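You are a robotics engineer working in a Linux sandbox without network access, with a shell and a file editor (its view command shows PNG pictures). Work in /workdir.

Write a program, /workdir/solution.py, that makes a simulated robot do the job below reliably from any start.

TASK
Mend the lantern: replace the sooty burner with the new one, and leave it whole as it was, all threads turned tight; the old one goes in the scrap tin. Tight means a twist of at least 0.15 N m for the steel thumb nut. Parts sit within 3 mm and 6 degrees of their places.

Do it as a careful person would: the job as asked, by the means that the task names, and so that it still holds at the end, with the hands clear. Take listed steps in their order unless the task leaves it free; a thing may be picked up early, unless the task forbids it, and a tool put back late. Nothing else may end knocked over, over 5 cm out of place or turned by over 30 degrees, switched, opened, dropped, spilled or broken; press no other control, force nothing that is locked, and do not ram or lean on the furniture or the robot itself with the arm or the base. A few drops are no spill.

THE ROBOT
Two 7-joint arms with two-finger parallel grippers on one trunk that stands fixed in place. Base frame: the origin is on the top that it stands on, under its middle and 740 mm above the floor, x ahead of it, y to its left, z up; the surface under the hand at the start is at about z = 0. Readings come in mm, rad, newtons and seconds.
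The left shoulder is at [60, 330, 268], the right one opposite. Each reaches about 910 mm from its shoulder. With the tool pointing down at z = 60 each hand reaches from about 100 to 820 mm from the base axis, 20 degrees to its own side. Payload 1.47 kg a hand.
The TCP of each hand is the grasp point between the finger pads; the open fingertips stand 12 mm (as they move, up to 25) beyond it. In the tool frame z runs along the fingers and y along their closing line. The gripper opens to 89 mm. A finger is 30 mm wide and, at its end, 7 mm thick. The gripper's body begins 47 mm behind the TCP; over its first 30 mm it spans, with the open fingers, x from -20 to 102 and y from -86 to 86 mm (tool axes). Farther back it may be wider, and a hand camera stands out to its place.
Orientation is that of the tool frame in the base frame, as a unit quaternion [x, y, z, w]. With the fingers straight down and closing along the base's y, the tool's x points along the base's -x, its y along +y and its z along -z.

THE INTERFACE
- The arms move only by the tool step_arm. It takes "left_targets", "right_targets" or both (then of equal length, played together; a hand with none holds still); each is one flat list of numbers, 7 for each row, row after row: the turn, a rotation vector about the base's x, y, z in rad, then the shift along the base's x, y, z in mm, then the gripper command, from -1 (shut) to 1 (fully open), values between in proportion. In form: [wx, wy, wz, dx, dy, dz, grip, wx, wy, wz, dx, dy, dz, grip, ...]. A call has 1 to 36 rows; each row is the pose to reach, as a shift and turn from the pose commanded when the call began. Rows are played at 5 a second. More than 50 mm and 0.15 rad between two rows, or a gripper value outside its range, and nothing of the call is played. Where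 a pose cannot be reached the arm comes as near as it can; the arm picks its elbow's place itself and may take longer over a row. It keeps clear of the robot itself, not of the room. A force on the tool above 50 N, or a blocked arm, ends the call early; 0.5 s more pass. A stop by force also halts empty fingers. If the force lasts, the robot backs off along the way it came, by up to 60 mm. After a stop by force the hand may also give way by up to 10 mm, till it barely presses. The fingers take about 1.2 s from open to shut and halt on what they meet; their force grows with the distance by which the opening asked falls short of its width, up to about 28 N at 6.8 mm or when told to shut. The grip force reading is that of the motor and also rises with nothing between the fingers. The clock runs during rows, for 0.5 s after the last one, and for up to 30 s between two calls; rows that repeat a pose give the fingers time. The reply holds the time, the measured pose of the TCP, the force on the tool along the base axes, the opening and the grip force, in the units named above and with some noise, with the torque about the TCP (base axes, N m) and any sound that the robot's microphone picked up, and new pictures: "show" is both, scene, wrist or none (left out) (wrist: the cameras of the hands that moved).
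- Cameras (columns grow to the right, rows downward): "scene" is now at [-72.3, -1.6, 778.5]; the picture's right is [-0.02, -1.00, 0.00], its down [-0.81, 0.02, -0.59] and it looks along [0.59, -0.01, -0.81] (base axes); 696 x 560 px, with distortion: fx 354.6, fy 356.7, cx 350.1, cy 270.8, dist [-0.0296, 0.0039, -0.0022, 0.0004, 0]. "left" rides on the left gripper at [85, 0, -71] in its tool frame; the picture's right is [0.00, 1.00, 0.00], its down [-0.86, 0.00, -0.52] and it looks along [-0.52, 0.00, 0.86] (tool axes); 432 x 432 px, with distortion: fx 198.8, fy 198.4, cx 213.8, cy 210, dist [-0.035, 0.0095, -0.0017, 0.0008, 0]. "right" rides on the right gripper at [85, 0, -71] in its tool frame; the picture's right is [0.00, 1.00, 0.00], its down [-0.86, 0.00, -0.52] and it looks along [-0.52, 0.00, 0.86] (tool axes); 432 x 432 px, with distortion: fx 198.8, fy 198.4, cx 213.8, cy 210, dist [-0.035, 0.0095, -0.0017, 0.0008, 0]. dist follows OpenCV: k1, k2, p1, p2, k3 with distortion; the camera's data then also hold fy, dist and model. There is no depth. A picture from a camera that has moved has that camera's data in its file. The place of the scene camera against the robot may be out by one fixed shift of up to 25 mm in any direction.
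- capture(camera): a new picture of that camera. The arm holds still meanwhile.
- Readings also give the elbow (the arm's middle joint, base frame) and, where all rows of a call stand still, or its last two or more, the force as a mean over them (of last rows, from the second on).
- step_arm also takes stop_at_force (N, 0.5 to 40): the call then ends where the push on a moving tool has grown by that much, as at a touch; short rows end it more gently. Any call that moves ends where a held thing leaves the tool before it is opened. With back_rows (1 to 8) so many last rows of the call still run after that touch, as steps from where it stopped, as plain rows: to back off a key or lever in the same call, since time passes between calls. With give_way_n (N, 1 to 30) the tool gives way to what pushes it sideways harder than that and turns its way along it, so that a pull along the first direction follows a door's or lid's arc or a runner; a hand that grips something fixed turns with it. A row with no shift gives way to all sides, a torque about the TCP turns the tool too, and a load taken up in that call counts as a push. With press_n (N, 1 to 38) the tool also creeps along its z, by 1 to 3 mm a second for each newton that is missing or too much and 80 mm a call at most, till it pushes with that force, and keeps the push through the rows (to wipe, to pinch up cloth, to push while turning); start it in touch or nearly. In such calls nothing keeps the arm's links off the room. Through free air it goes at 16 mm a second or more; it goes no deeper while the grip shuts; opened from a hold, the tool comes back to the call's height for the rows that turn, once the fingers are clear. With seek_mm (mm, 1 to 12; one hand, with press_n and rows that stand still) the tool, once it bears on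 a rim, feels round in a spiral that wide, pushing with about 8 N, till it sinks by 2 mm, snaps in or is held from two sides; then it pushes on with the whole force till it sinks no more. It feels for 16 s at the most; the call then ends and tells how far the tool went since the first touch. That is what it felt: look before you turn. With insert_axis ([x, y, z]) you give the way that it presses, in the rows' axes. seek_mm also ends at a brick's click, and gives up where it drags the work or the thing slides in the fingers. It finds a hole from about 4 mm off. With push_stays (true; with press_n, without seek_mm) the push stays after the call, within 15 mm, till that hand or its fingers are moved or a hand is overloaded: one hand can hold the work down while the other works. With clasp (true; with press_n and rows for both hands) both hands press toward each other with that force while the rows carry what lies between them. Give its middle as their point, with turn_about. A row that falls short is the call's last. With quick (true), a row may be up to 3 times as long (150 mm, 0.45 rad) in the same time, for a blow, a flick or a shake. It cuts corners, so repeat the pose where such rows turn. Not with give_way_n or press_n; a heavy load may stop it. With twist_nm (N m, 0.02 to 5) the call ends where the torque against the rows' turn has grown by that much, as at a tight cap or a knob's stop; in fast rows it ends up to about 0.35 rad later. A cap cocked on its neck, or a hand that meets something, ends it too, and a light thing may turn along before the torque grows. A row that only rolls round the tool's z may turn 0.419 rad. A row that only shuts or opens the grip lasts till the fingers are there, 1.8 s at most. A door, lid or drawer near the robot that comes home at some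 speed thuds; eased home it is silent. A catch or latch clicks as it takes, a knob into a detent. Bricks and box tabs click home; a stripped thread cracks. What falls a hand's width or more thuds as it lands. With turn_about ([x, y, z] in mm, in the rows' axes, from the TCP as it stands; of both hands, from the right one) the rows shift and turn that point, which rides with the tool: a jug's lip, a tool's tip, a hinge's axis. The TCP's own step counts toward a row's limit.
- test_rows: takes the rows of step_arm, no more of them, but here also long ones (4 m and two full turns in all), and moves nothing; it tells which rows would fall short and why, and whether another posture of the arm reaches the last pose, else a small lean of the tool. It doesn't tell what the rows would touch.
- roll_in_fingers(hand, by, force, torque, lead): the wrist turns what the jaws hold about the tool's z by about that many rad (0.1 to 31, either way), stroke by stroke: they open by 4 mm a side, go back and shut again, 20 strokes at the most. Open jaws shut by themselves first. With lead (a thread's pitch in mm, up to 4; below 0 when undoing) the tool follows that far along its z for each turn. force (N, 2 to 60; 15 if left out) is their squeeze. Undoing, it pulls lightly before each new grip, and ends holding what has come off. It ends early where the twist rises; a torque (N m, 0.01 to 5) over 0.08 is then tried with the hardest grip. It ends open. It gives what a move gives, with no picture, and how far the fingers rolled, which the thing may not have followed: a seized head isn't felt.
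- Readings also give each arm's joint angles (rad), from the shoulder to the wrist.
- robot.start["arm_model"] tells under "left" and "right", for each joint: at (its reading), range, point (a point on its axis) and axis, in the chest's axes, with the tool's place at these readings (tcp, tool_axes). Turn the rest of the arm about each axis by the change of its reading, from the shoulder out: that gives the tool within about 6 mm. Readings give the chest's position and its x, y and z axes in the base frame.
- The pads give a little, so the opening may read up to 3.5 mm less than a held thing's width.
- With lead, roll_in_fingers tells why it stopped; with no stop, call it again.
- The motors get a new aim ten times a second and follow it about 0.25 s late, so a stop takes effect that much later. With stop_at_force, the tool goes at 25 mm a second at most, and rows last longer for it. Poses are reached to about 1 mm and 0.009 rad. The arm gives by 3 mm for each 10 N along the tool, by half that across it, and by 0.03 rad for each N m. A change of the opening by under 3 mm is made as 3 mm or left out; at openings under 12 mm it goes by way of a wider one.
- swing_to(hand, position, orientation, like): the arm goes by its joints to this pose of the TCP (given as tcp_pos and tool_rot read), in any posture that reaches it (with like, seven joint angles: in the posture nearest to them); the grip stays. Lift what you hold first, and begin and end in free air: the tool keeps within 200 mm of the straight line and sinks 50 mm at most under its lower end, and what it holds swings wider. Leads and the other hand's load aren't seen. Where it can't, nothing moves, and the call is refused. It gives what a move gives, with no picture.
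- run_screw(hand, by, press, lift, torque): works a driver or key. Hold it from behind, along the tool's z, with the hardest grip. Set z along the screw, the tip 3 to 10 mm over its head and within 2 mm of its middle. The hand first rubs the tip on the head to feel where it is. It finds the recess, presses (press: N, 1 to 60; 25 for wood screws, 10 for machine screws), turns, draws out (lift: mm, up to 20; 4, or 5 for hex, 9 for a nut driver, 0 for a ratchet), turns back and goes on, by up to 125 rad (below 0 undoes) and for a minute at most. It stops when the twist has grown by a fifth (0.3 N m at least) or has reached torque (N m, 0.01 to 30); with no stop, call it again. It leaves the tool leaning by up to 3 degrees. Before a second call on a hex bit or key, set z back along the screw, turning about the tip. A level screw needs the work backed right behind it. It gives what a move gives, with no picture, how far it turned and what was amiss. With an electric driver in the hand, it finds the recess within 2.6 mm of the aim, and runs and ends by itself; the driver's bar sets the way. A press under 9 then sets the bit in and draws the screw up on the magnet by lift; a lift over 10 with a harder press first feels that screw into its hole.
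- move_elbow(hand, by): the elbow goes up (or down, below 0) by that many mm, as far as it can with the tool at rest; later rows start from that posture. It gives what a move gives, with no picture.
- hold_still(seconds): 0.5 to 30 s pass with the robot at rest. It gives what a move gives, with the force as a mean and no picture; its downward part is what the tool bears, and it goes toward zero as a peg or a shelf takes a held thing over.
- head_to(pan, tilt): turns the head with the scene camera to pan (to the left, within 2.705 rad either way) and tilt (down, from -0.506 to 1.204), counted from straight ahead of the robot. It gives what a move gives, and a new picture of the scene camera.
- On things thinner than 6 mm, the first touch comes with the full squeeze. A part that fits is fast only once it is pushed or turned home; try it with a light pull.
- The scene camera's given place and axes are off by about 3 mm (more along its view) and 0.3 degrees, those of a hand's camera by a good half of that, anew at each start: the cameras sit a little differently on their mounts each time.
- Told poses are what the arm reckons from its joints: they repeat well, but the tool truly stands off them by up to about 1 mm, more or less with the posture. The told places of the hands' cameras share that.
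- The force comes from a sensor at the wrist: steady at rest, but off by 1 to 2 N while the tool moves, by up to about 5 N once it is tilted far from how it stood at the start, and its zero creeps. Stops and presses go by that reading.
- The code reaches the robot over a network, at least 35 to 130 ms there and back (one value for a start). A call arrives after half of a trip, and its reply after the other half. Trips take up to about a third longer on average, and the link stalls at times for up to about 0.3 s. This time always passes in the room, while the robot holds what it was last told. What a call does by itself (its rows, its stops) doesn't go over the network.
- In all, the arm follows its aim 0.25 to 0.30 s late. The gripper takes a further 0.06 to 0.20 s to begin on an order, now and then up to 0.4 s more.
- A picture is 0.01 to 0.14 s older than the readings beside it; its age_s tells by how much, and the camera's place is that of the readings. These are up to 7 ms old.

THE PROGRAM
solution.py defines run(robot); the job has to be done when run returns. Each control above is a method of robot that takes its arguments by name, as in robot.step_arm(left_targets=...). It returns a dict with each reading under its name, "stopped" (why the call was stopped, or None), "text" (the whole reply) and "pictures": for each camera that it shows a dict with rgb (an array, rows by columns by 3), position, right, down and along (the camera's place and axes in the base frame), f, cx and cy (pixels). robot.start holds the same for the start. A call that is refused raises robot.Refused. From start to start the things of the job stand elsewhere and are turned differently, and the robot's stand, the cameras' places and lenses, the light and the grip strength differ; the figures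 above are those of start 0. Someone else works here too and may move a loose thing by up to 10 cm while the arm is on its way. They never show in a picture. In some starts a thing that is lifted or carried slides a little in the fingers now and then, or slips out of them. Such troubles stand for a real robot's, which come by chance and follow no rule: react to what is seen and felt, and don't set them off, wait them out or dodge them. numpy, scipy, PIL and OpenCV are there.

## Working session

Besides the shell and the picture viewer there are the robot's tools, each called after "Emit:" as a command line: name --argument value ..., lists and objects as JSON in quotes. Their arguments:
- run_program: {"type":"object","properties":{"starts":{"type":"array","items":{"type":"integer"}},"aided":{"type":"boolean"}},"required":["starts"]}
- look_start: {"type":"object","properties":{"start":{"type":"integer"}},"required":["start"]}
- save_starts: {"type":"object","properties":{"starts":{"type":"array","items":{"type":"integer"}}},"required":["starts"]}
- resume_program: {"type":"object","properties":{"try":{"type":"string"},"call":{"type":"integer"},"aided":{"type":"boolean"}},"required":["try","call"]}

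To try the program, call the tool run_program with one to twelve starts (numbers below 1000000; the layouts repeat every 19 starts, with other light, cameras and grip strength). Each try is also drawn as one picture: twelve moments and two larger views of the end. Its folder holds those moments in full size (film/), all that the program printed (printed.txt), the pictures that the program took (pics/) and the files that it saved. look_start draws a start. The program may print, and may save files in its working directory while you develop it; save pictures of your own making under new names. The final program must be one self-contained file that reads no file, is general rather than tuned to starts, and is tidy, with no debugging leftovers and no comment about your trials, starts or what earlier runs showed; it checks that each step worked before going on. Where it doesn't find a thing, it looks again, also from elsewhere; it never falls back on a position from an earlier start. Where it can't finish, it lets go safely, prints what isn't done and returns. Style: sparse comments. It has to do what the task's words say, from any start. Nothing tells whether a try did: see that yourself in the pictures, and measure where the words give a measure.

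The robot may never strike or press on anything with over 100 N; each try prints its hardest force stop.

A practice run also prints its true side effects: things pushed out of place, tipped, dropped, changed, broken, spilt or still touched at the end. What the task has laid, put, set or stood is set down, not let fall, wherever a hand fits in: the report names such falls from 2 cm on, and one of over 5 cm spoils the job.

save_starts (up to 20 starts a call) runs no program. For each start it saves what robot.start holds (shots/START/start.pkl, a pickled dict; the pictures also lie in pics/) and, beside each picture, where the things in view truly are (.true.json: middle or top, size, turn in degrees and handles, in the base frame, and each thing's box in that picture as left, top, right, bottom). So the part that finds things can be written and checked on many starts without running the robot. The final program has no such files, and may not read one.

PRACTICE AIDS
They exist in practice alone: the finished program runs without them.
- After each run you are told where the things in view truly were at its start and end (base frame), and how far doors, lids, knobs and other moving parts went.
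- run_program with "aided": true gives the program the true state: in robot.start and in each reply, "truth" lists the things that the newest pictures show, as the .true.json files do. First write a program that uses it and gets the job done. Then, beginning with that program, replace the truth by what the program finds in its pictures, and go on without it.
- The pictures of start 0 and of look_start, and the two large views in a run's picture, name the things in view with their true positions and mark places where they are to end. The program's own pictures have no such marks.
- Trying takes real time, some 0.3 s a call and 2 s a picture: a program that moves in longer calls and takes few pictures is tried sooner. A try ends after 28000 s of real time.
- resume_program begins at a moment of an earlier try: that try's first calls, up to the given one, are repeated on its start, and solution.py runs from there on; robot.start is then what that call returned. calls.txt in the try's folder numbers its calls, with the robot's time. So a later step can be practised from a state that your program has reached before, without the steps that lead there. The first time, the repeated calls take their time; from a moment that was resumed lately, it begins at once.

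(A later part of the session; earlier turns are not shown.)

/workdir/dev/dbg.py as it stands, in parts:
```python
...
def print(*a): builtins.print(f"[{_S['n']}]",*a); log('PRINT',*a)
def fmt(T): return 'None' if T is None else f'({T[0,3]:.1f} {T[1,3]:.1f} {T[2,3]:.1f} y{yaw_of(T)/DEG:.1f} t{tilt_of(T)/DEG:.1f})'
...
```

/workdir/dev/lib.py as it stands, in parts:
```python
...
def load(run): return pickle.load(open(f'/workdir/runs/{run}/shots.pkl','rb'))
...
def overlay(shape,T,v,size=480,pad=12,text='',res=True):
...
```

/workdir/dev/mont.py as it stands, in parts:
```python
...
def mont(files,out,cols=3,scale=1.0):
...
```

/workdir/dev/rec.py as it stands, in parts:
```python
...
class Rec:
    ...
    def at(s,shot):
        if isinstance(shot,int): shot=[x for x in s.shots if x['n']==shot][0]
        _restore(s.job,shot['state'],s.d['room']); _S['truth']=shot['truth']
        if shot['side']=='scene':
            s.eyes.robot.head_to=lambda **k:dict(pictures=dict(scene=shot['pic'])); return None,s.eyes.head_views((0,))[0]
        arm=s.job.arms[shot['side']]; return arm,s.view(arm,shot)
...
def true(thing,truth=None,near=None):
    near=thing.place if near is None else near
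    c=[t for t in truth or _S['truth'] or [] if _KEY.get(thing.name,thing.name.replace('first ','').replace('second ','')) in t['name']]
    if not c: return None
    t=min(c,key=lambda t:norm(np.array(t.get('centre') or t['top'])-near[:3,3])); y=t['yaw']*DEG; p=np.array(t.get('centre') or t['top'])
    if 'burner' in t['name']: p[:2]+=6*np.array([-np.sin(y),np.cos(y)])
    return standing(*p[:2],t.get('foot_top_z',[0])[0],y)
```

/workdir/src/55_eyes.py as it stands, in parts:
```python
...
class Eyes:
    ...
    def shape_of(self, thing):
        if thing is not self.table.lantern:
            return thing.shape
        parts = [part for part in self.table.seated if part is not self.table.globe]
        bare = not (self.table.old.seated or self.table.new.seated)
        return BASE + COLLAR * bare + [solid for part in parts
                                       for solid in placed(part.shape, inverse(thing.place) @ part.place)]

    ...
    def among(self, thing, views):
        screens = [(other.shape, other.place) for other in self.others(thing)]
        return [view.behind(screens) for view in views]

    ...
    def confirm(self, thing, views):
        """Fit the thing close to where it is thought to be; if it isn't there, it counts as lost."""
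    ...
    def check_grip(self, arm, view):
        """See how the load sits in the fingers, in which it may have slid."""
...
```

```bash
cd /workdir && grep -E "STEP|CONFIRM|GRIP|CAL|FIND|PRINT|HEAD" runs/025_start11/log.txt | cut -c1-190 | head -120
```

```text
STEP find the lantern, the new burner and the scrap tin call 0 t 0 cpu 1
  FIND lantern True (195.4 -77.9 0.0 y57.9 t0.0) q0.74[0.3, -0.3, 0.0] err(1.4 0.1 0.0 y-0) truetilt 0
  FIND new burner True (-87.3 -101.9 -0.0 y-165.1 t0.0) q0.91[-0.6, 0.5, -0.0] err(-1.0 0.9 -0.0 y-1) truetilt 0
  FIND scrap tin True (88.1 80.9 -0.0 y123.7 t0.0) q0.92[0.5, -1.0, -0.0] err(-0.9 -1.1 -0.0 y-0) truetilt None
  HEAD [-17.   3.   6.]
STEP bring the lantern within easy reach call 27 t 47.1 cpu 7
STEP take off the first thumb nut call 27 t 47.1 cpu 7
  CONFIRM lantern  (195.2 -78.0 -0.0 y57.9 t0.0) q0.67[-0.2, 0.0, -0.0] err(1.2 -0.0 -0.0 y-0) truetilt 0
  CAL left 3 [-1.26  0.71  1.58] [-0.2   0.02 -0.15] level -0.75 bias [-0.05 -0.77  0.3 ] q0.72[0.1, -0.1, -0.7] err(1.4 -0.0 0.0 y0) truetilt 0
  CONFIRM lantern  (195.4 -77.9 0.0 y57.9 t0.0) q0.78[0.2, -0.0, 0.0] err(1.4 0.1 0.0 y-0) truetilt 0
  CONFIRM first thumb nut seated (223.3 -33.6 156.0 y57.9 t0.0) q0.93[0.4, -0.1, 0.0] err(1.3 0.4 0.0 y0) truetilt 0
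  GRIP first thumb nut (310.0 54.6 69.5 y58.1 t0.9) q0.94[-1.4, -0.2, -0.0] q0.95[-0.0, -0.2, -1.4] err(-0.0 -0.4 1.5 y0) truetilt 0
  CONFIRM first thumb nut  (309.6 55.4 -0.0 y58.1 t0.0) q0.95[-0.3, -0.2, -0.0] err(0.6 0.4 -0.0 y0) truetilt 0
STEP take off the second thumb nut call 133 t 244.7 cpu 9
  CONFIRM lantern  (197.5 -77.0 0.0 y58.1 t0.0) q0.79[1.1, -0.0, -0.0] err(1.5 -0.0 0.0 y0) truetilt 0
  CONFIRM second thumb nut seated (170.1 -121.2 156.0 y58.1 t0.0) q0.95[-0.0, 0.0, -0.0] err(1.1 -0.2 -0.0 y0) truetilt 0
  GRIP second thumb nut (380.1 -50.2 68.1 y57.9 t0.3) q0.93[-0.7, -0.5, -0.0] err(0.1 0.8 0.1 y0) truetilt 0
  CONFIRM second thumb nut  (380.3 -51.6 -0.0 y57.9 t0.0) q0.93[-0.4, -0.6, -0.0] err(0.3 0.4 -0.0 y0) truetilt 0
STEP take off the hood call 228 t 424.8 cpu 11
  CONFIRM lantern  (197.7 -76.3 0.0 y60.2 t0.0) q0.76[-0.6, -0.5, 0.0] err(2.7 -0.3 0.0 y0) truetilt 0
  CONFIRM hood seated (197.9 -75.9 144.0 y60.2 t0.0) q0.83[0.5, -0.0, -0.0] err(0.9 0.1 0.0 y0) truetilt 0
  GRIP hood (450.0 124.0 68.2 y58.4 t0.3) q0.86[0.2, -0.3, 0.0] err(1.0 0.0 0.2 y-1) truetilt 0
  CONFIRM hood  (450.5 123.9 0.0 y58.4 t0.0) q0.89[0.4, -0.0, 0.0] err(0.5 -0.1 0.0 y-1) truetilt 0
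STEP take off the globe call 251 t 453.9 cpu 12
  CONFIRM lantern  (196.6 -76.6 0.0 y60.3 t0.0) q0.71[-0.0, -0.5, 0.0] err(1.6 -0.6 0.0 y0) truetilt 0
  CONFIRM globe seated (196.2 -75.7 50.0 y60.3 t0.0) q0.66[0.6, 0.8, -0.0] err(0.2 1.3 0.0 y0) truetilt 0
  GRIP globe (309.6 194.4 68.4 y60.1 t0.3) q0.59[0.1, 0.2, -0.0] err(-0.4 1.4 0.4 y0) truetilt 0
  CONFIRM globe  (310.0 194.3 0.0 y60.1 t0.0) q0.54[0.1, -0.5, 0.0] err(-0.0 1.3 0.0 y0) truetilt 0
STEP put the sooty burner in the scrap tin call 275 t 488.5 cpu 13
  CONFIRM lantern  (196.1 -75.0 0.0 y59.8 t0.0) q0.77[-0.2, 0.5, -0.0] err(1.1 1.0 0.0 y-0) truetilt 0
  CAL right 3 [-0.17  1.03 -1.35] [-0.21  0.13  0.07] level -1.61 bias [0.36 0.88 0.06] q0.82[-0.3, -0.1, -1.6] err(1.0 0.7 0.0 y0) truetilt 0
  CONFIRM lantern  (196.2 -75.0 0.0 y60.1 t0.0) q0.79[0.4, -0.0, 0.0] err(1.2 1.0 0.0 y0) truetilt 0
  CONFIRM sooty burner seated (196.4 -74.8 36.0 y60.0 t0.0) q0.56[0.3, -0.1, 0.0] err(0.6 2.2 0.0 y-0) truetilt 0
  GRIP sooty burner (83.9 78.6 72.4 y123.0 t0.8) q0.66[-2.2, 0.5, -0.0] q0.64[-0.3, -0.1, -3.7] err(-0.0 1.9 4.4 y-0) truetilt 0
  CONFIRM scrap tin  (88.7 79.7 -0.0 y124.1 t0.0) q0.87[-0.1, -0.7, -0.0] err(-0.3 -2.3 -0.0 y0) truetilt None
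  CONFIRM sooty burner  (85.7 76.8 4.0 y123.5 t0.0) q0.79[-0.6, -0.2, 0.0] err(0.7 0.2 0.0 y-0) truetilt 0
STEP fit the new burner call 308 t 538.4 cpu 15
  CONFIRM new burner  (-86.1 -100.3 0.0 y-164.7 t0.0) q0.86[0.2, -0.1, 0.0] err(0.3 2.4 0.0 y-1) truetilt 0
  GRIP new burner (196.3 -73.4 195.7 y61.1 t0.1) q0.93[-0.6, 0.5, 0.0] err(0.6 -0.3 -0.3 y0) truetilt 0
  CONFIRM lantern  (195.8 -75.3 -0.0 y60.1 t0.0) q0.89[-0.5, 0.2, -0.0] err(0.8 0.7 -0.0 y0) truetilt 0
  GRIP new burner (196.2 -74.9 49.6 y60.5 t0.2) q0.91[-0.8, 0.4, -0.0] err(0.4 -0.9 0.6 y0) truetilt 0
  GRIP new burner (195.7 -75.6 49.2 y60.9 t0.1) q0.90[0.5, -0.4, 0.0] err(-0.1 -0.6 0.2 y1) truetilt 0
  GRIP new burner (194.8 -75.1 49.9 y60.7 t0.1) q0.91[-0.1, -0.2, 0.0] err(-0.1 -1.2 -0.1 y2) truetilt 0
  GRIP new burner (197.5 -74.7 48.9 y60.1 t0.2) q0.90[0.1, 0.2, 0.0] err(0.7 -0.8 -0.1 y1) truetilt 0
  GRIP new burner (195.3 -77.2 48.9 y59.8 t0.4) q0.88[-0.2, 0.0, 0.0] err(0.4 -1.4 -0.1 y2) truetilt 0
  GRIP new burner (194.2 -73.6 49.5 y60.1 t0.1) q0.91[-0.3, 0.0, -0.0] err(0.4 -1.7 -0.5 y1) truetilt 0
  GRIP new burner (194.0 -75.8 49.5 y59.8 t0.1) q0.88[0.6, 0.1, 0.0] err(0.2 -0.9 0.5 y1) truetilt 0
  GRIP new burner (196.7 -74.3 49.3 y60.6 t0.1) q0.92[-0.4, -0.1, -0.0] err(-0.2 -1.3 0.3 y2) truetilt 0
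  GRIP new burner (197.7 -76.3 49.4 y60.3 t0.1) q0.91[-0.2, 0.2, 0.0] err(-0.2 -1.4 0.4 y1) truetilt 0
  GRIP new burner (198.7 -74.7 49.8 y60.1 t0.1) q0.91[-0.0, -0.4, 0.0] err(-0.2 -0.9 -0.2 y2) truetilt 0
  GRIP new burner (192.9 -74.7 49.6 y59.7 t0.2) q0.90[0.4, 0.4, 0.0] err(0.0 -0.9 -0.4 y2) truetilt 0
  GRIP new burner (195.5 -73.4 49.7 y60.4 t0.1) q0.90[-0.1, -0.0, 0.0] err(0.6 -1.5 -0.3 y1) truetilt 0
  CONFIRM lantern  (195.6 -74.9 -0.0 y60.2 t0.0) q0.91[0.3, 0.4, 0.0] err(0.6 1.1 -0.0 y0) truetilt 0
  CONFIRM new burner seated (195.7 -77.5 36.0 y60.0 t0.0) q0.92[0.1, 0.4, -0.0] err(-0.2 -0.6 -0.0 y2) truetilt 0
STEP fit the globe call 381 t 627.5 cpu 19
  CONFIRM globe  (309.7 194.1 -0.0 y60.1 t0.0) q0.51[-0.3, 0.1, -0.0] err(-0.3 1.1 -0.0 y0) truetilt 0
  GRIP globe (278.3 -121.0 96.7 y60.3 t0.6) q0.53[-0.5, 0.6, 0.0] err(0.3 2.0 0.7 y0) truetilt 1
  CONFIRM lantern  (196.9 -76.1 -0.0 y57.9 t0.0) q0.66[0.0, 0.3, -0.0] err(1.9 -0.1 -0.0 y-2) truetilt 0
  GRIP globe (196.5 -76.6 60.0 y57.8 t0.1) q0.57[0.2, 0.4, 0.0] err(-0.5 0.4 0.0 y0) truetilt 0
  CONFIRM lantern  (196.7 -76.2 -0.0 y60.3 t0.0) q0.71[-0.2, 0.2, -0.0] err(1.7 -0.2 -0.0 y0) truetilt 0
  CONFIRM globe seated (196.0 -76.0 50.0 y60.2 t0.0) q0.66[0.4, -0.3, 0.0] err(-0.0 1.0 -0.0 y0) truetilt 0
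STEP fit the hood call 406 t 661.9 cpu 19
  CONFIRM hood  (450.7 123.9 0.0 y58.3 t0.0) q0.89[0.1, -0.1, -0.0] err(0.7 -0.1 0.0 y-1) truetilt 0
  GRIP hood (196.8 -76.6 195.8 y60.3 t0.2) q0.84[0.8, -0.2, -0.0] err(0.8 0.4 -0.2 y0) truetilt 0
  CONFIRM lantern  (197.3 -77.2 -0.0 y55.7 t0.0) q0.75[-0.0, 1.0, 0.0] err(2.3 -1.2 -0.0 y-4) truetilt 0
  GRIP hood (197.8 -77.6 164.4 y55.7 t0.2) q0.80[-0.3, -0.2, 0.0] err(0.8 0.4 0.4 y-0) truetilt 0
  GRIP hood (196.9 -76.2 164.5 y55.7 t0.2) q0.78[0.1, -0.1, -0.0] err(0.9 -0.2 -0.5 y-0) truetilt 0
  GRIP hood (198.5 -76.6 164.9 y55.7 t0.5) q0.79[0.2, 0.1, -0.0] err(0.5 -0.6 0.9 y-0) truetilt 1
  GRIP hood (195.2 -77.9 164.2 y55.7 t0.2) q0.79[0.1, 0.1, -0.0] err(0.2 0.1 0.2 y-0) truetilt 0
  GRIP hood (199.7 -78.0 164.2 y55.3 t0.4) q0.80[-0.1, -0.4, 0.0] err(1.7 -0.0 0.2 y0) truetilt 0
  GRIP hood (196.2 -74.9 164.3 y55.7 t0.2) q0.77[-0.3, -0.2, 0.0] err(1.2 0.1 0.3 y-0) truetilt 0
  GRIP hood (196.2 -79.3 164.7 y55.7 t0.5) q0.81[0.2, 0.3, -0.0] err(1.2 -0.3 0.7 y-0) truetilt 1
  GRIP hood (197.2 -77.3 164.6 y55.8 t0.2) q0.81[0.1, -0.1, 0.0] err(1.2 -0.3 0.6 y-0) truetilt 0
  GRIP hood (197.9 -74.3 164.7 y55.7 t0.2) q0.78[-0.2, -0.1, 0.0] err(0.9 -0.3 -0.3 y-0) truetilt 0
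  GRIP hood (194.9 -76.2 164.6 y55.7 t0.3) q0.79[-0.1, 0.1, 0.0] err(0.9 -0.2 0.6 y-0) truetilt 0
  GRIP hood (198.1 -79.6 164.5 y55.8 t0.5) q0.81[0.0, 0.0, 0.0] err(0.1 -0.6 0.5 y-0) truetilt 0
  GRIP hood (199.3 -76.1 164.4 y55.8 t0.2) q0.82[-0.0, 0.0, 0.0] err(1.3 -0.1 0.4 y-0) truetilt 0
  GRIP hood (195.0 -78.1 164.1 y55.4 t0.3) q0.81[-0.3, -0.1, 0.0] err(1.0 -0.1 0.1 y0) truetilt 0
  GRIP hood (196.6 -76.0 165.2 y55.8 t0.4) q0.78[0.2, 0.1, -0.0] err(0.6 0.0 0.2 y-0) truetilt 0
PRINT While trying to fit the hood: the hood does not go into its seat
  GRIP hood (344.6 228.6 68.2 y56.1 t0.2) q0.86[0.2, -0.1, 0.0] err(0.6 -0.4 0.2 y0) truetilt 0
  CONFIRM hood  (345.8 229.5 0.0 y55.6 t0.0) q0.91[0.4, -0.3, 0.0] err(0.8 0.5 0.0 y-0) truetilt 0
  CONFIRM hood  (345.7 229.8 0.0 y55.5 t0.0) q0.90[0.2, 0.2, 0.0] err(0.7 0.8 0.0 y-0) truetilt 0
  GRIP hood (197.4 -77.8 196.8 y55.8 t0.2) q0.82[0.9, -0.5, 0.0] err(1.4 0.2 0.8 y-0) truetilt 0
  CONFIRM lantern  (197.1 -77.2 -0.0 y59.5 t0.0) q0.76[-0.1, 0.1, -0.0] err(2.1 -1.2 -0.0 y-1) truetilt 0
  GRIP hood (197.4 -77.5 164.4 y59.2 t0.3) q0.82[-0.1, 0.0, -0.0] err(0.4 0.5 0.4 y0) truetilt 0
  CONFIRM lantern  (197.9 -76.8 -0.0 y59.6 t0.0) q0.78[0.8, -0.5, -0.0] err(2.9 -0.8 -0.0 y-0) truetilt 0
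  CONFIRM hood seated (197.1 -76.1 144.0 y59.8 t0.0) q0.78[0.3, -0.1, 0.0] err(1.1 -0.1 -0.0 y-0) truetilt 0
STEP fit the first thumb nut call 516 t 787.7 cpu 24
  CONFIRM first thumb nut  (309.7 55.6 0.0 y58.1 t0.0) q0.94[0.2, 0.0, 0.0] err(0.7 0.6 0.0 y0) truetilt 0
  GRIP first thumb nut (224.1 -31.6 226.1 y59.3 t0.3) q0.96[-0.6, -0.1, -0.0] err(0.1 1.4 0.1 y0) truetilt 0
  CONFIRM lantern  (197.1 -76.4 0.0 y59.7 t0.0) q0.71[0.7, -0.4, 0.0] err(2.1 -0.4 0.0 y-0) truetilt 0
  GRIP first thumb nut (223.3 -32.7 170.5 y59.8 t0.3) q0.94[0.4, -0.0, 0.0] err(0.3 1.3 -0.5 y0) truetilt 0
  GRIP first thumb nut (223.0 -30.2 170.5 y59.8 t0.4) q0.95[-0.2, 0.2, -0.0] err(-0.0 1.8 -0.5 y0) truetilt 1
  GRIP first thumb nut (223.1 -31.5 170.3 y59.8 t0.3) q0.97[0.0, -0.2, -0.0] err(0.1 1.5 -0.7 y0) truetilt 0
  GRIP first thumb nut (224.3 -31.3 170.3 y59.3 t0.4) q0.95[-0.1, -0.0, -0.0] err(0.3 0.7 0.3 y0) truetilt 0
  GRIP first thumb nut (222.8 -31.9 170.7 y59.8 t0.3) q0.96[-0.4, 0.1, -0.0] err(-0.2 1.1 -0.3 y0) truetilt 1
  GRIP first thumb nut (223.8 -30.3 170.5 y59.8 t0.3) q0.96[0.3, 0.1, 0.0] err(-0.2 0.7 -0.5 y0) truetilt 0
  GRIP first thumb nut (224.4 -32.3 170.1 y59.8 t0.4) q0.96[0.3, -0.1, 0.0] err(0.4 0.7 0.1 y0) truetilt 1
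  GRIP first thumb nut (222.1 -30.2 171.2 y59.8 t0.3) q0.95[-0.1, 0.0, -0.0] err(0.1 0.8 0.2 y0) truetilt 0
  GRIP first thumb nut (221.8 -32.4 170.5 y59.8 t0.3) q0.97[-0.1, 0.0, -0.0] err(-0.2 0.6 -0.5 y0) truetilt 0
  GRIP first thumb nut (225.2 -30.4 170.1 y59.8 t0.4) q0.95[-0.1, -0.0, -0.0] err(0.2 1.6 0.1 y0) truetilt 1
  GRIP first thumb nut (224.2 -33.1 170.5 y59.3 t0.3) q0.94[0.1, 0.1, 0.0] err(0.2 0.9 -0.5 y0) truetilt 0
  GRIP first thumb nut (223.4 -28.8 170.9 y60.0 t0.4) q0.96[-0.2, -0.1, -0.0] err(0.4 1.2 -0.1 y0) truetilt 1
  GRIP first thumb nut (223.1 -33.9 170.2 y60.0 t0.3) q0.97[0.4, 0.2, 0.0] err(0.1 1.1 0.2 y0) truetilt 0
  GRIP first thumb nut (220.8 -30.6 171.1 y59.6 t0.3) q0.96[-0.5, 0.1, -0.0] err(-0.2 1.4 0.1 y0) truetilt 0
PRINT While trying to fit the first thumb nut: the first thumb nut does not go into its seat
  GRIP first thumb nut (310.4 54.0 68.2 y59.6 t0.2) q0.94[0.2, -0.0, 0.0] err(-0.6 1.0 0.2 y0) truetilt 0
  CONFIRM first thumb nut  (311.1 53.1 -0.0 y59.6 t0.0) q0.93[-0.6, 0.1, -0.0] err(0.1 0.1 -0.0 y0) truetilt 0
  CONFIRM first thumb nut  (310.9 53.4 0.0 y59.6 t0.0) q0.94[0.2, 0.3, 0.0] err(-0.1 0.4 0.0 y0) truetilt 0
  GRIP first thumb nut (223.9 -31.5 225.9 y60.0 t0.3) q0.96[-0.4, 0.3, -0.0] err(-0.1 0.5 -0.1 y0) truetilt 0
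  CONFIRM lantern  (197.2 -76.7 -0.0 y59.7 t0.0) q0.70[-0.3, -0.3, -0.0] err(2.2 -0.7 -0.0 y-0) truetilt 0
  GRIP first thumb nut (223.4 -32.3 170.7 y59.6 t0.3) q0.96[-0.1, 0.1, -0.0] err(0.4 0.7 -0.3 y0) truetilt 0
  GRIP first thumb nut (222.6 -31.7 170.2 y60.1 t0.3) q0.96[-0.0, 0.2, -0.0] err(0.6 1.3 0.2 y0) truetilt 0
  GRIP first thumb nut (224.1 -31.5 171.0 y59.6 t0.4) q0.95[0.2, -0.2, -0.0] err(0.1 0.5 -0.0 y0) truetilt 0
  GRIP first thumb nut (222.7 -33.1 170.2 y60.0 t0.3) q0.96[-0.3, -0.0, -0.0] err(-0.3 0.9 0.2 y0) truetilt 0
  GRIP first thumb nut (223.0 -30.3 170.7 y59.6 t0.3) q0.97[0.3, -0.2, 0.0] err(-0.0 0.7 -0.3 y0) truetilt 0
  GRIP first thumb nut (225.5 -32.0 170.7 y59.6 t0.3) q0.96[0.0, 0.2, -0.0] err(0.5 1.0 -0.3 y0) truetilt 0
  GRIP first thumb nut (222.2 -32.2 170.7 y60.0 t0.5) q0.95[-0.3, -0.3, -0.0] err(0.2 0.8 -0.3 y0) truetilt 1
  GRIP first thumb nut (223.1 -30.5 170.7 y60.0 t0.3) q0.97[0.2, 0.2, 0.0] err(0.1 0.5 -0.3 y0) truetilt 0
```

```bash
cd /workdir && python - <<'E'
import pickle
d=pickle.load(open('runs/025_start11/rec.pkl','rb'))
s=d['shots'][20]
print(s['n'],s['side'])
for t in s['truth']: print(t)
print({k:v for k,v in s['pic'].items() if k!='rgb'})
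E
cat dev/mont.py
```

```text
233 left
{'name': 'lantern base', 'centre': [195.0, -76.0, 84.0], 'size': [132.0, 132.0, 167.0], 'yaw': 60.0, 'tilt': 0, 'foot_top_z': [0.0, 167.0]}
{'name': 'new burner', 'centre': [-88.0, -97.0, 21.0], 'size': [58.0, 70.0, 42.0], 'yaw': -164.0, 'tilt': 0, 'foot_top_z': [0.0, 42.0]}
{'name': 'lantern globe', 'centre': [196.0, -76.0, 100.0], 'size': [76.0, 76.0, 100.0], 'yaw': 60.0, 'tilt': 0, 'foot_top_z': [50.0, 150.0]}
{'name': 'lantern hood', 'centre': [197.0, -76.0, 178.0], 'size': [124.0, 61.0, 68.0], 'yaw': 60.0, 'tilt': 0, 'foot_top_z': [144.0, 212.0]}
{'name': 'steel thumb nut', 'centre': [380.0, -52.0, 8.0], 'size': [24.0, 24.0, 15.0], 'yaw': 81.0, 'tilt': 0, 'foot_top_z': [0.0, 15.0]}
{'name': 'steel thumb nut', 'centre': [309.0, 55.0, 8.0], 'size': [24.0, 24.0, 15.0], 'yaw': 81.0, 'tilt': 0, 'foot_top_z': [0.0, 15.0]}
{'name': 'sooty burner', 'centre': [201.0, -80.0, 57.0], 'size': [58.0, 70.0, 42.0], 'yaw': 60.0, 'tilt': 0, 'foot_top_z': [36.0, 78.0]}
{'name': 'lan scrap', 'top': [89.0, 82.0, 4.0], 'size': [114.0, 94.0], 'yaw': 124.0}
{'name': 'scrap tin', 'centre': [89.0, 82.0, 14.0], 'size': [120.0, 100.0, 28.0], 'yaw': 124.0, 'tilt': 0, 'foot_top_z': [0.0, 28.0]}
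{'position': array([ 152.8, -150.1,  337.8]), 'right': array([-0.85  ,  0.5267,  0.0025]), 'down': array([0.4517, 0.7265, 0.5179]), 'along': array([ 0.271 ,  0.4415, -0.8554]), 'f': 198.8, 'cx': 213.8, 'cy': 210.0, 'fy': 198.4, 'dist': array([-0.035 ,  0.0095, -0.0017,  0.0008,  0.    ]), 'model': 'radial', 'age_s': 0.129}
import sys,cv2,numpy as np
def mont(files,out,cols=3,scale=1.0):
    ims=[cv2.imread(f) if isinstance(f,str) else f for f in files]
    ims=[cv2.resize(i,None,fx=scale,fy=scale,interpolation=cv2.INTER_AREA if scale<1 else cv2.INTER_CUBIC) for i in ims]
    h=max(i.shape[0] for i in ims);w=max(i.shape[1] for i in ims)
    rows=(len(ims)+cols-1)//cols
    M=np.zeros((rows*h,cols*w,3),np.uint8)
    for k,i in enumerate(ims):
        M[k//cols*h:k//cols*h+i.shape[0],k%cols*w:k%cols*w+i.shape[1]]=i
        if isinstance(files[k],str): cv2.putText(M,files[k][-34:],(k%cols*w+3,k//cols*h+12),0,0.4,(0,255,255),1)
    cv2.imwrite(out,M)
if __name__=='__main__':
    mont(sys.argv[4:],sys.argv[1],int(sys.argv[2]),float(sys.argv[3]))
```

```bash
cd /workdir && cat > dev/r2.py <<'E'
from rec import *
R=Rec(sys.argv[1]); T=R.T; L=T.lantern; ims=[]
print([(s['n'],s['side'][0]) for s in R.shots])
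for n in map(int,sys.argv[2:]):
    arm,v=R.at(n)
    if arm.load: R.eyes.check_grip(arm,v)
    R.eyes.confirm(L,[v]); w=R.eyes.among(L,[v])[0]
    print(n,fmt(L.place),fmt(true(L)),fmt(arm.tool))
    ims.append(overlay(R.eyes.shape_of(L),L.place,w,760,text=str(n)))
mont(ims,'/tmp/o.png',2)
E
python dev/r2.py 025_start11 233; grep -n -B1 -E "GRIP (hood|first)" runs/025_start11/log.txt | grep capture | head -40 | tr '\n' ' '
```

```text
[(1, 's'), (2, 's'), (3, 's'), (4, 's'), (5, 's'), (10, 's'), (11, 's'), (12, 's'), (16, 'l'), (23, 'r'), (27, 'r'), (33, 'l'), (36, 'l'), (39, 'l'), (43, 'l'), (125, 'l'), (133, 'l'), (138, 'l'), (220, 'l'), (228, 'l'), (233, 'l'), (243, 'l'), (251, 'l'), (257, 'l'), (267, 'l'), (275, 'l'), (279, 'r'), (282, 'r'), (285, 'r'), (289, 'r'), (300, 'r'), (308, 'r'), (314, 'r'), (325, 'r'), (331, 'r'), (335, 'r'), (339, 'r'), (343, 'r'), (347, 'r'), (351, 'r'), (355, 'r'), (359, 'r'), (363, 'r'), (367, 'r'), (371, 'r'), (375, 'r'), (381, 'r'), (385, 'l'), (394, 'l'), (400, 'l'), (406, 'l'), (411, 'l'), (421, 'l'), (426, 'l'), (430, 'l'), (434, 'l'), (438, 'l'), (442, 'l'), (446, 'l'), (450, 'l'), (454, 'l'), (458, 'l'), (462, 'l'), (466, 'l'), (470, 'l'), (474, 'l'), (478, 'l'), (484, 'l'), (492, 'l'), (495, 'l'), (505, 'l'), (510, 'l'), (516, 'l'), (521, 'l'), (531, 'l'), (536, 'l'), (540, 'l'), (544, 'l'), (548, 'l'), (552, 'l'), (556, 'l'), (560, 'l'), (564, 'l'), (568, 'l'), (572, 'l'), (576, 'l'), (580, 'l'), (584, 'l'), (588, 'l'), (594, 'l'), (602, 'l'), (605, 'l'), (615, 'l'), (620, 'l'), (624, 'l'), (628, 'l'), (632, 'l'), (636, 'l'), (640, 'l'), (644, 'l'), (648, 'l'), (652, 'l'), (656, 'l'), (660, 'l'), (664, 'l'), (668, 'l'), (672, 'l'), (678, 'l'), (686, 'l'), (689, 'l'), (699, 'l'), (704, 'l'), (708, 'l'), (712, 'l'), (716, 'l'),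 (720, 'l'), (724, 'l'), (849, 'l'), (852, 'l'), (862, 'l'), (867, 'l'), (871, 'l'), (971, 'l')]
233 (197.7 -76.3 0.0 y60.2 t0.0) (195.0 -76.0 0.0 y60.0 t0.0) (197.6 -77.9 268.3 y-121.8 t179.7)
137-125 capture {'camera': 'left'} 266-243 capture {'camera': 'left'} 486-421 capture {'camera': 'left'} 493-426 capture {'camera': 'left'} 498-430 capture {'camera': 'left'} 503-434 capture {'camera': 'left'} 508-438 capture {'camera': 'left'} 513-442 capture {'camera': 'left'} 518-446 capture {'camera': 'left'} 523-450 capture {'camera': 'left'} 528-454 capture {'camera': 'left'} 533-458 capture {'camera': 'left'} 538-462 capture {'camera': 'left'} 543-466 capture {'camera': 'left'} 548-470 capture {'camera': 'left'} 553-474 capture {'camera': 'left'} 558-478 capture {'camera': 'left'} 566-484 capture {'camera': 'left'} 590-505 capture {'camera': 'left'} 597-510 capture {'camera': 'left'} 623-531 capture {'camera': 'left'} 630-536 capture {'camera': 'left'} 635-540 capture {'camera': 'left'} 640-544 capture {'camera': 'left'} 645-548 capture {'camera': 'left'} 650-552 capture {'camera': 'left'} 655-556 capture {'camera': 'left'} 660-560 capture {'camera': 'left'} 665-564 capture {'camera': 'left'} 670-568 capture {'camera': 'left'} 675-572 capture {'camera': 'left'} 680-576 capture {'camera': 'left'} 685-580 capture {'camera': 'left'} 690-584 capture {'camera': 'left'} 695-588 capture {'camera': 'left'} 703-594 capture {'camera': 'left'} 727-615 capture {'camera': 'left'} 734-620 capture {'camera': 'left'} 739-624 capture {'camera': 'left'} 744-628 capture {'camera': 'left'} 
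```

```bash
cd /workdir && sed -i '/^print(\[(s/d' dev/r2.py && python dev/r2.py 025_start11 233 421 531 406
```

```text
233 (197.7 -76.3 0.0 y60.2 t0.0) (195.0 -76.0 0.0 y60.0 t0.0) (197.6 -77.9 268.3 y-121.8 t179.7)
421 (197.3 -77.2 -0.0 y55.7 t0.0) (195.0 -76.0 0.0 y60.0 t0.0) (197.1 -77.0 268.0 y-119.8 t179.9)
531 (197.1 -76.4 0.0 y59.7 t0.0) (195.0 -76.0 0.0 y60.0 t0.0) (224.3 -33.1 256.5 y-75.7 t179.9)
406 (196.7 -76.2 -0.0 y60.3 t0.0) (195.0 -76.0 0.0 y60.0 t0.0) (196.7 -76.5 211.2 y-92.2 t179.6)
```

View /tmp/o.png

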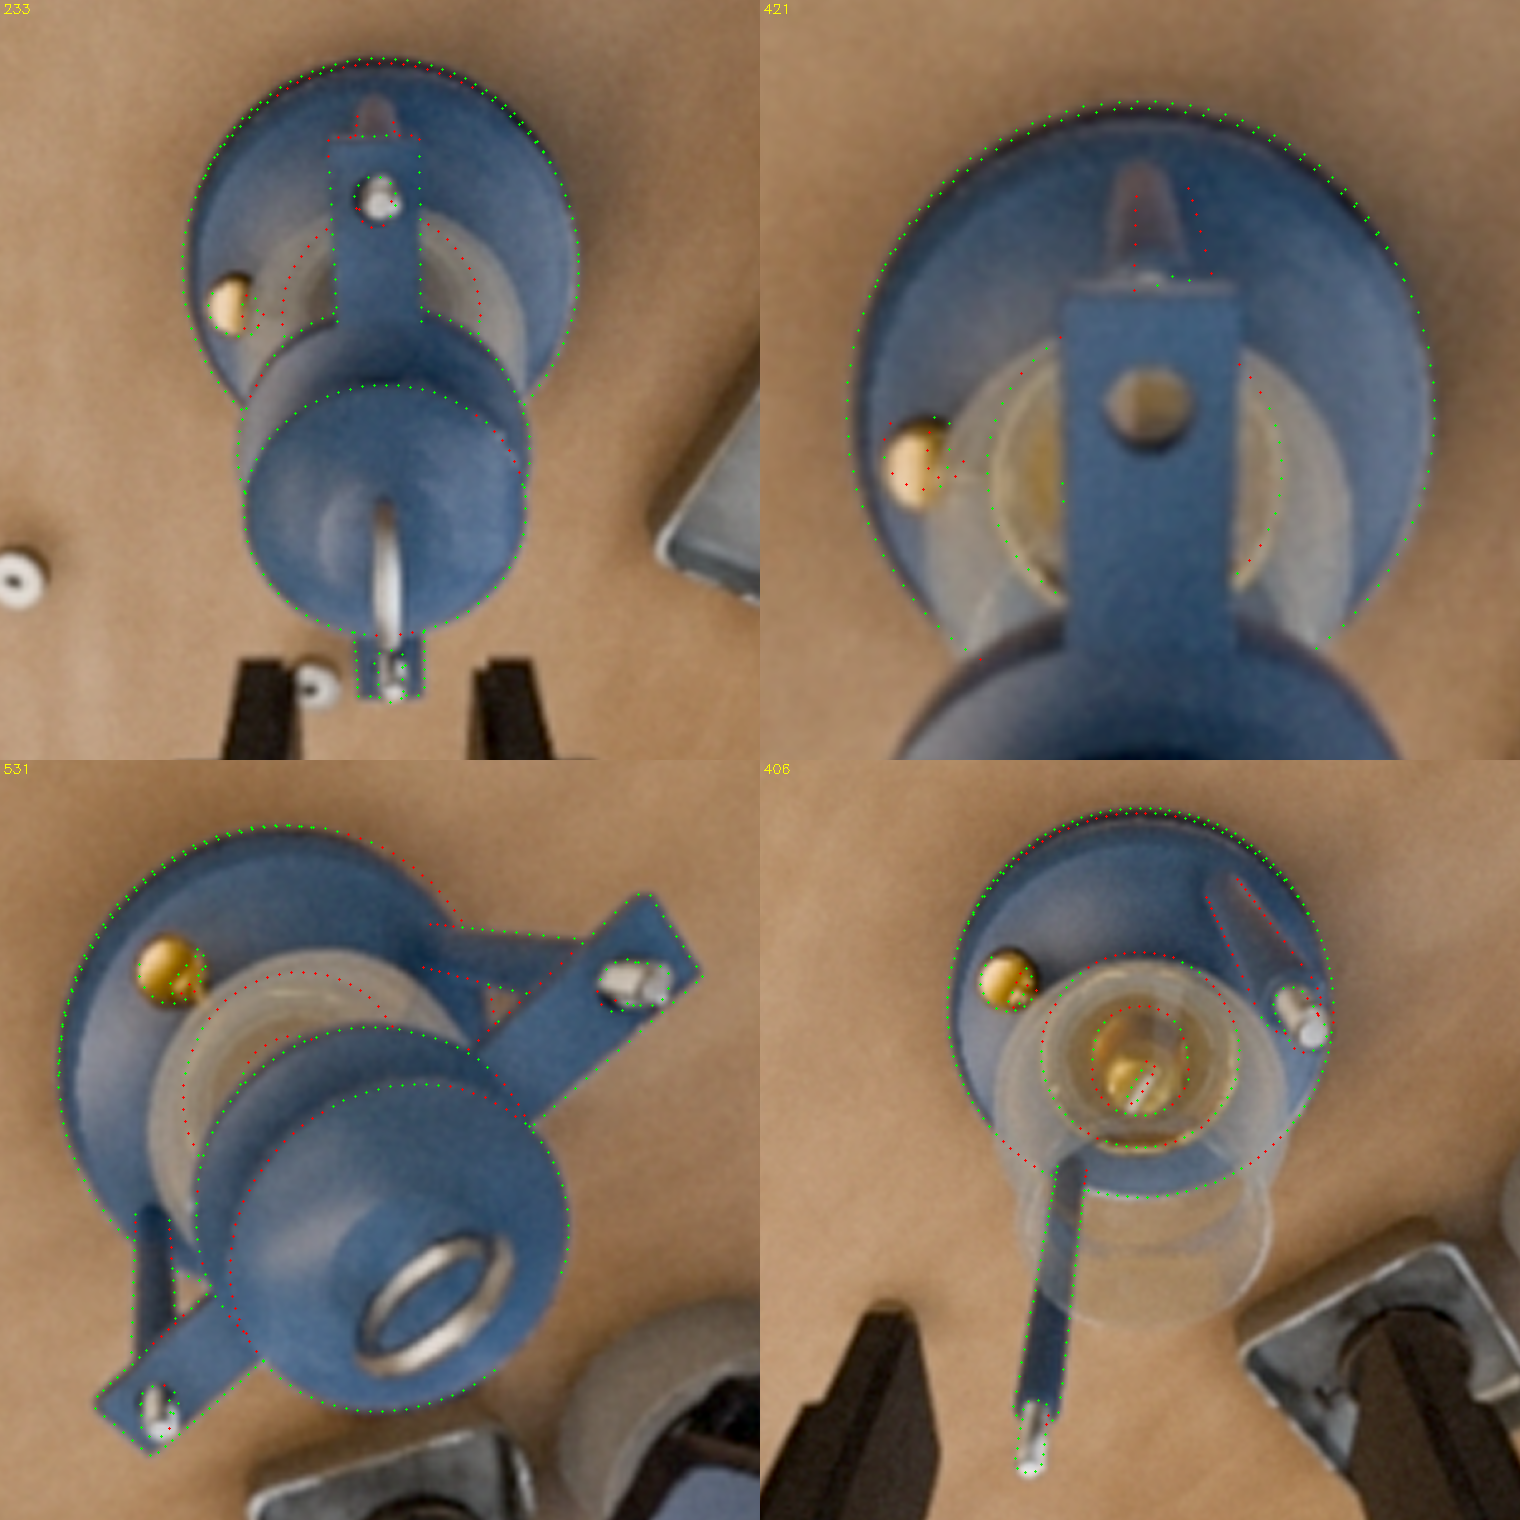

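```bash
cd /workdir && cat > dev/r3.py <<'E'
from rec import *
R=Rec(sys.argv[1]); T=R.T; L=T.lantern; ims=[]
for n in map(int,sys.argv[2:]):
    arm,v=R.at(n)
    if arm.load: R.eyes.check_grip(arm,v)
    R.eyes.confirm(L,[v]); w=R.eyes.among(L,[v])[0]
    th=arm.load or T.new
    if not arm.load: R.eyes.confirm(th,[v])
    print(n,fmt(L.place),fmt(true(L)),fmt(arm.tool),fmt(th.place),fmt(true(th)))
    ims.append(overlay(R.eyes.shape_of(L),L.place,w,520,text=str(n)))
    ims.append(overlay(th.shape,th.place,v,520,text=str(n)))
mont(ims[::2]+ims[1::2],'/tmp/o.png',len(ims)//2)
E
python dev/r3.py 025_start11 325 335 381; sed -n '/STEP fit the new/,/STEP fit the globe/p' runs/025_start11/log.txt | grep -v -E "capture|GRIP" | cut -c1-170 | tail -50
```

```text
325 (195.8 -75.3 -0.0 y60.1 t0.0) (195.0 -76.0 0.0 y60.0 t0.0) (196.6 -73.9 244.8 y95.3 t179.7) (196.3 -73.4 195.7 y61.1 t0.1) (195.8 -73.1 196.0 y61.0 t0.0)
335 (196.0 -75.3 -0.0 y61.1 t0.0) (195.0 -76.0 0.0 y60.0 t0.0) (196.0 -75.8 98.3 y93.8 t179.7) (195.7 -75.6 49.2 y60.9 t0.1) (195.8 -75.0 49.0 y60.0 t0.0)
381 (195.6 -74.9 -0.0 y60.2 t0.0) (195.0 -76.0 0.0 y60.0 t0.0) (194.0 -78.1 245.2 y92.4 t179.3) (195.7 -77.5 36.0 y60.0 t0.0) (195.9 -76.8 36.0 y58.0 t0.0)
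322 561.1 swing r like=[1.84, -1.05, 0.02, 2.6, 0.02, 1.58, -1.89] osition=[2.94, -148.77, 293.39] -> [3.0, -148.8, 293.3] y-145.6 F [-0.5, 0.2, -0.5] T 0.01 w 27.7 [1.82
323 563.4 swing r like=[1.08, -0.65, 0.0, 2.56, 0.0, 1.23, -0.58] osition=[196.22, -74.99, 243.39] -> [196.3, -74.8, 242.6] y95.3 F [-0.5, -0.1, -0.4] T 0.02 w 27.7 [1.05
324 564.2 step_ r targets=1 -> [196.2, -74.8, 243.1] y95.3 F [-0.4, 0.0, -0.5] T 0.01 w 27.7  
  CONFIRM lantern  (195.8 -75.3 -0.0 y60.1 t0.0) q0.89[-0.5, 0.2, -0.0] err(0.8 0.7 -0.0 y0) truetilt 0
326 565.1 step_ r targets=1 -> [195.5, -75.9, 242.8] y94.4 F [-0.4, -0.1, -0.6] T 0.0 w 27.7  
327 566.9 step_ r targets=6 -> [195.7, -75.4, 163.4] y94.3 F [-0.2, 0.2, -0.6] T 0.01 w 27.7  
328 570.4 step_ r targets=14 t_force=4 -> [195.9, -75.5, 96.8] y94.3 F [-0.5, 0.0, -0.4] T 0.01 w 27.7  
329 572.1 step_ r targets=17 t_force=2 -> [195.9, -75.8, 92.7] y94.3 F [-0.4, -0.4, -0.3] T 0.01 w 27.7  stopped in row 6 (right hand): the force on the tool changed by a
330 573.3 step_ r targets=3 -> [195.7, -75.7, 97.0] y94.3 F [-0.2, -0.1, -0.7] T 0.01 w 27.7  
332 574.1 step_ r targets=1 t_force=4 -> [195.4, -76.6, 96.7] y93.9 F [-0.3, 0.1, -0.7] T 0.02 w 27.7  
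333 576.1 step_ r targets=17 t_force=2 -> [195.4, -76.7, 91.5] y93.8 F [-0.4, -0.1, -0.5] T 0.01 w 27.7  stopped in row 7 (right hand): the force on the tool changed by a
334 577.5 step_ r targets=4 -> [195.6, -76.7, 96.6] y93.8 F [-0.4, 0.1, -0.6] T -0.01 w 27.7  
336 578.4 step_ r targets=1 t_force=4 -> [194.6, -76.0, 96.4] y93.2 F [-0.3, 0.3, -0.7] T 0.0 w 27.7  
337 580.2 step_ r targets=17 t_force=2 -> [194.8, -76.2, 92.2] y93.2 F [-0.2, -0.3, -0.3] T 0.01 w 27.7  stopped in row 6 (right hand): the force on the tool changed by a
338 581.7 step_ r targets=4 -> [194.9, -76.1, 97.3] y93.2 F [-0.3, 0.2, -0.7] T 0.01 w 27.7  
340 582.5 step_ r targets=1 t_force=4 -> [197.2, -76.3, 97.0] y92.8 F [-0.3, 0.0, -0.5] T 0.01 w 27.7  
341 584.4 step_ r targets=17 t_force=2 -> [197.1, -76.3, 93.2] y92.8 F [-0.5, 0.2, -0.5] T 0.01 w 27.7  stopped in row 6 (right hand): the force on the tool changed by as
342 585.6 step_ r targets=3 -> [197.5, -75.9, 96.3] y92.8 F [-0.4, 0.1, -0.6] T 0.0 w 27.7  
344 586.5 step_ r targets=1 t_force=4 -> [194.9, -78.2, 95.9] y92.3 F [-0.3, 0.1, -0.5] T 0.01 w 27.7  
345 588.6 step_ r targets=17 t_force=2 -> [195.2, -77.7, 90.4] y92.3 F [-0.3, -0.2, -0.6] T 0.0 w 27.7  stopped in row 8 (right hand): the force on the tool changed by as
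346 590.2 step_ r targets=5 -> [194.8, -78.0, 96.3] y92.3 F [-0.3, -0.1, -0.7] T 0.0 w 27.7  
348 591.0 step_ r targets=1 t_force=4 -> [193.7, -74.5, 97.0] y92.8 F [-0.3, 0.1, -0.6] T 0.01 w 27.7  
349 592.6 step_ r targets=17 t_force=2 -> [193.9, -74.4, 93.2] y92.8 F [-0.1, 0.2, 0.2] T 0.01 w 27.7  stopped in row 5 (right hand): the force on the tool changed by as 
350 593.8 step_ r targets=3 -> [194.0, -74.3, 96.9] y92.8 F [-0.4, 0.3, -0.7] T 0.01 w 27.7  
352 594.7 step_ r targets=1 t_force=4 -> [193.5, -76.7, 96.6] y92.8 F [-0.5, 0.1, -0.6] T 0.0 w 27.7  
353 596.5 step_ r targets=17 t_force=2 -> [194.1, -77.1, 92.0] y92.8 F [-0.3, -0.2, 0.1] T 0.01 w 27.7  stopped in row 6 (right hand): the force on the tool changed by as
354 597.9 step_ r targets=4 -> [193.8, -77.1, 96.9] y92.8 F [-0.5, -0.2, -0.7] T 0.01 w 27.7  
356 598.8 step_ r targets=1 t_force=4 -> [196.5, -75.1, 96.6] y93.4 F [-0.4, -0.1, -0.7] T 0.01 w 27.7  
357 600.5 step_ r targets=17 t_force=2 -> [196.5, -74.9, 93.1] y93.3 F [-0.4, 0.0, 0.3] T 0.01 w 27.7  stopped in row 5 (right hand): the force on the tool changed by as 
358 601.6 step_ r targets=3 -> [196.5, -75.1, 96.7] y93.3 F [-0.5, 0.1, -0.6] T 0.0 w 27.7  
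360 602.5 step_ r targets=1 t_force=4 -> [197.6, -77.0, 96.5] y92.8 F [-0.5, 0.0, -0.5] T 0.01 w 27.7  
361 604.6 step_ r targets=17 t_force=2 -> [197.1, -77.7, 91.4] y92.9 F [-0.7, -0.3, 0.1] T 0.01 w 27.7  stopped in row 7 (right hand): the force on the tool changed by as
362 606.0 step_ r targets=4 -> [197.3, -77.0, 96.8] y92.8 F [-0.3, 0.1, -0.7] T 0.0 w 27.7  
364 606.9 step_ r targets=1 t_force=4 -> [198.4, -75.6, 96.3] y92.3 F [-0.3, 0.1, -0.5] T 0.01 w 27.7  
365 608.6 step_ r targets=17 t_force=2 -> [198.6, -75.3, 93.2] y92.3 F [-0.5, -0.2, 0.4] T 0.0 w 27.7  stopped in row 5 (right hand): the force on the tool changed by as 
366 609.8 step_ r targets=3 -> [198.7, -75.4, 97.2] y92.3 F [-0.4, 0.1, -0.6] T 0.01 w 27.7  
368 610.9 step_ r targets=2 t_force=4 -> [192.8, -75.6, 96.4] y92.4 F [-0.2, -0.1, -0.5] T 0.01 w 27.7  
369 612.7 step_ r targets=17 t_force=2 -> [193.0, -75.3, 93.1] y92.4 F [-0.5, 0.0, 0.3] T 0.02 w 27.7  stopped in row 6 (right hand): the force on the tool changed by as 
370 613.9 step_ r targets=3 -> [192.6, -75.8, 97.0] y92.3 F [-0.3, 0.0, -0.6] T 0.02 w 27.7  
372 614.7 step_ r targets=1 t_force=4 -> [194.9, -74.2, 96.7] y92.8 F [-0.4, 0.0, -0.7] T 0.01 w 27.7  
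373 616.5 step_ r targets=17 t_force=2 -> [195.1, -74.1, 93.1] y92.8 F [-0.5, -0.1, 0.4] T 0.02 w 27.7  stopped in row 6 (right hand): the force on the tool changed by as
374 617.7 step_ r targets=3 -> [195.1, -74.3, 97.1] y92.8 F [-0.2, -0.1, -0.8] T 0.01 w 27.7  
376 618.8 step_ r targets=2 t_force=4 -> [194.9, -78.6, 97.1] y92.4 F [-0.3, -0.1, -0.6] T 0.01 w 27.7  
377 622.3 step_ r targets=17 t_force=2 -> [195.5, -78.9, 83.2] y92.4 F [-0.2, -0.3, 0.3] T 0.01 w 27.3  stopped in row 15 (right hand): the force on the tool changed by a
378 623.5 step_ r targets=1 -> [195.4, -78.9, 83.1] y92.4 F [-0.3, -0.1, 0.0] T 0.02 w 37.4  
379 624.7 step_ r targets=3 -> [194.5, -78.9, 103.1] y92.4 F [-0.2, -0.1, -0.3] T 0.01 w 37.4  
380 627.5 step_ r targets=11 -> [193.6, -79.0, 243.5] y92.4 F [-0.3, -0.1, -0.2] T 0.02 w 37.4  
  CONFIRM lantern  (195.6 -74.9 -0.0 y60.2 t0.0) q0.91[0.3, 0.4, 0.0] err(0.6 1.1 -0.0 y0) truetilt 0
  CONFIRM new burner seated (195.7 -77.5 36.0 y60.0 t0.0) q0.92[0.1, 0.4, -0.0] err(-0.2 -0.6 -0.0 y2) truetilt 0
STEP fit the globe call 381 t 627.5 cpu 19
```

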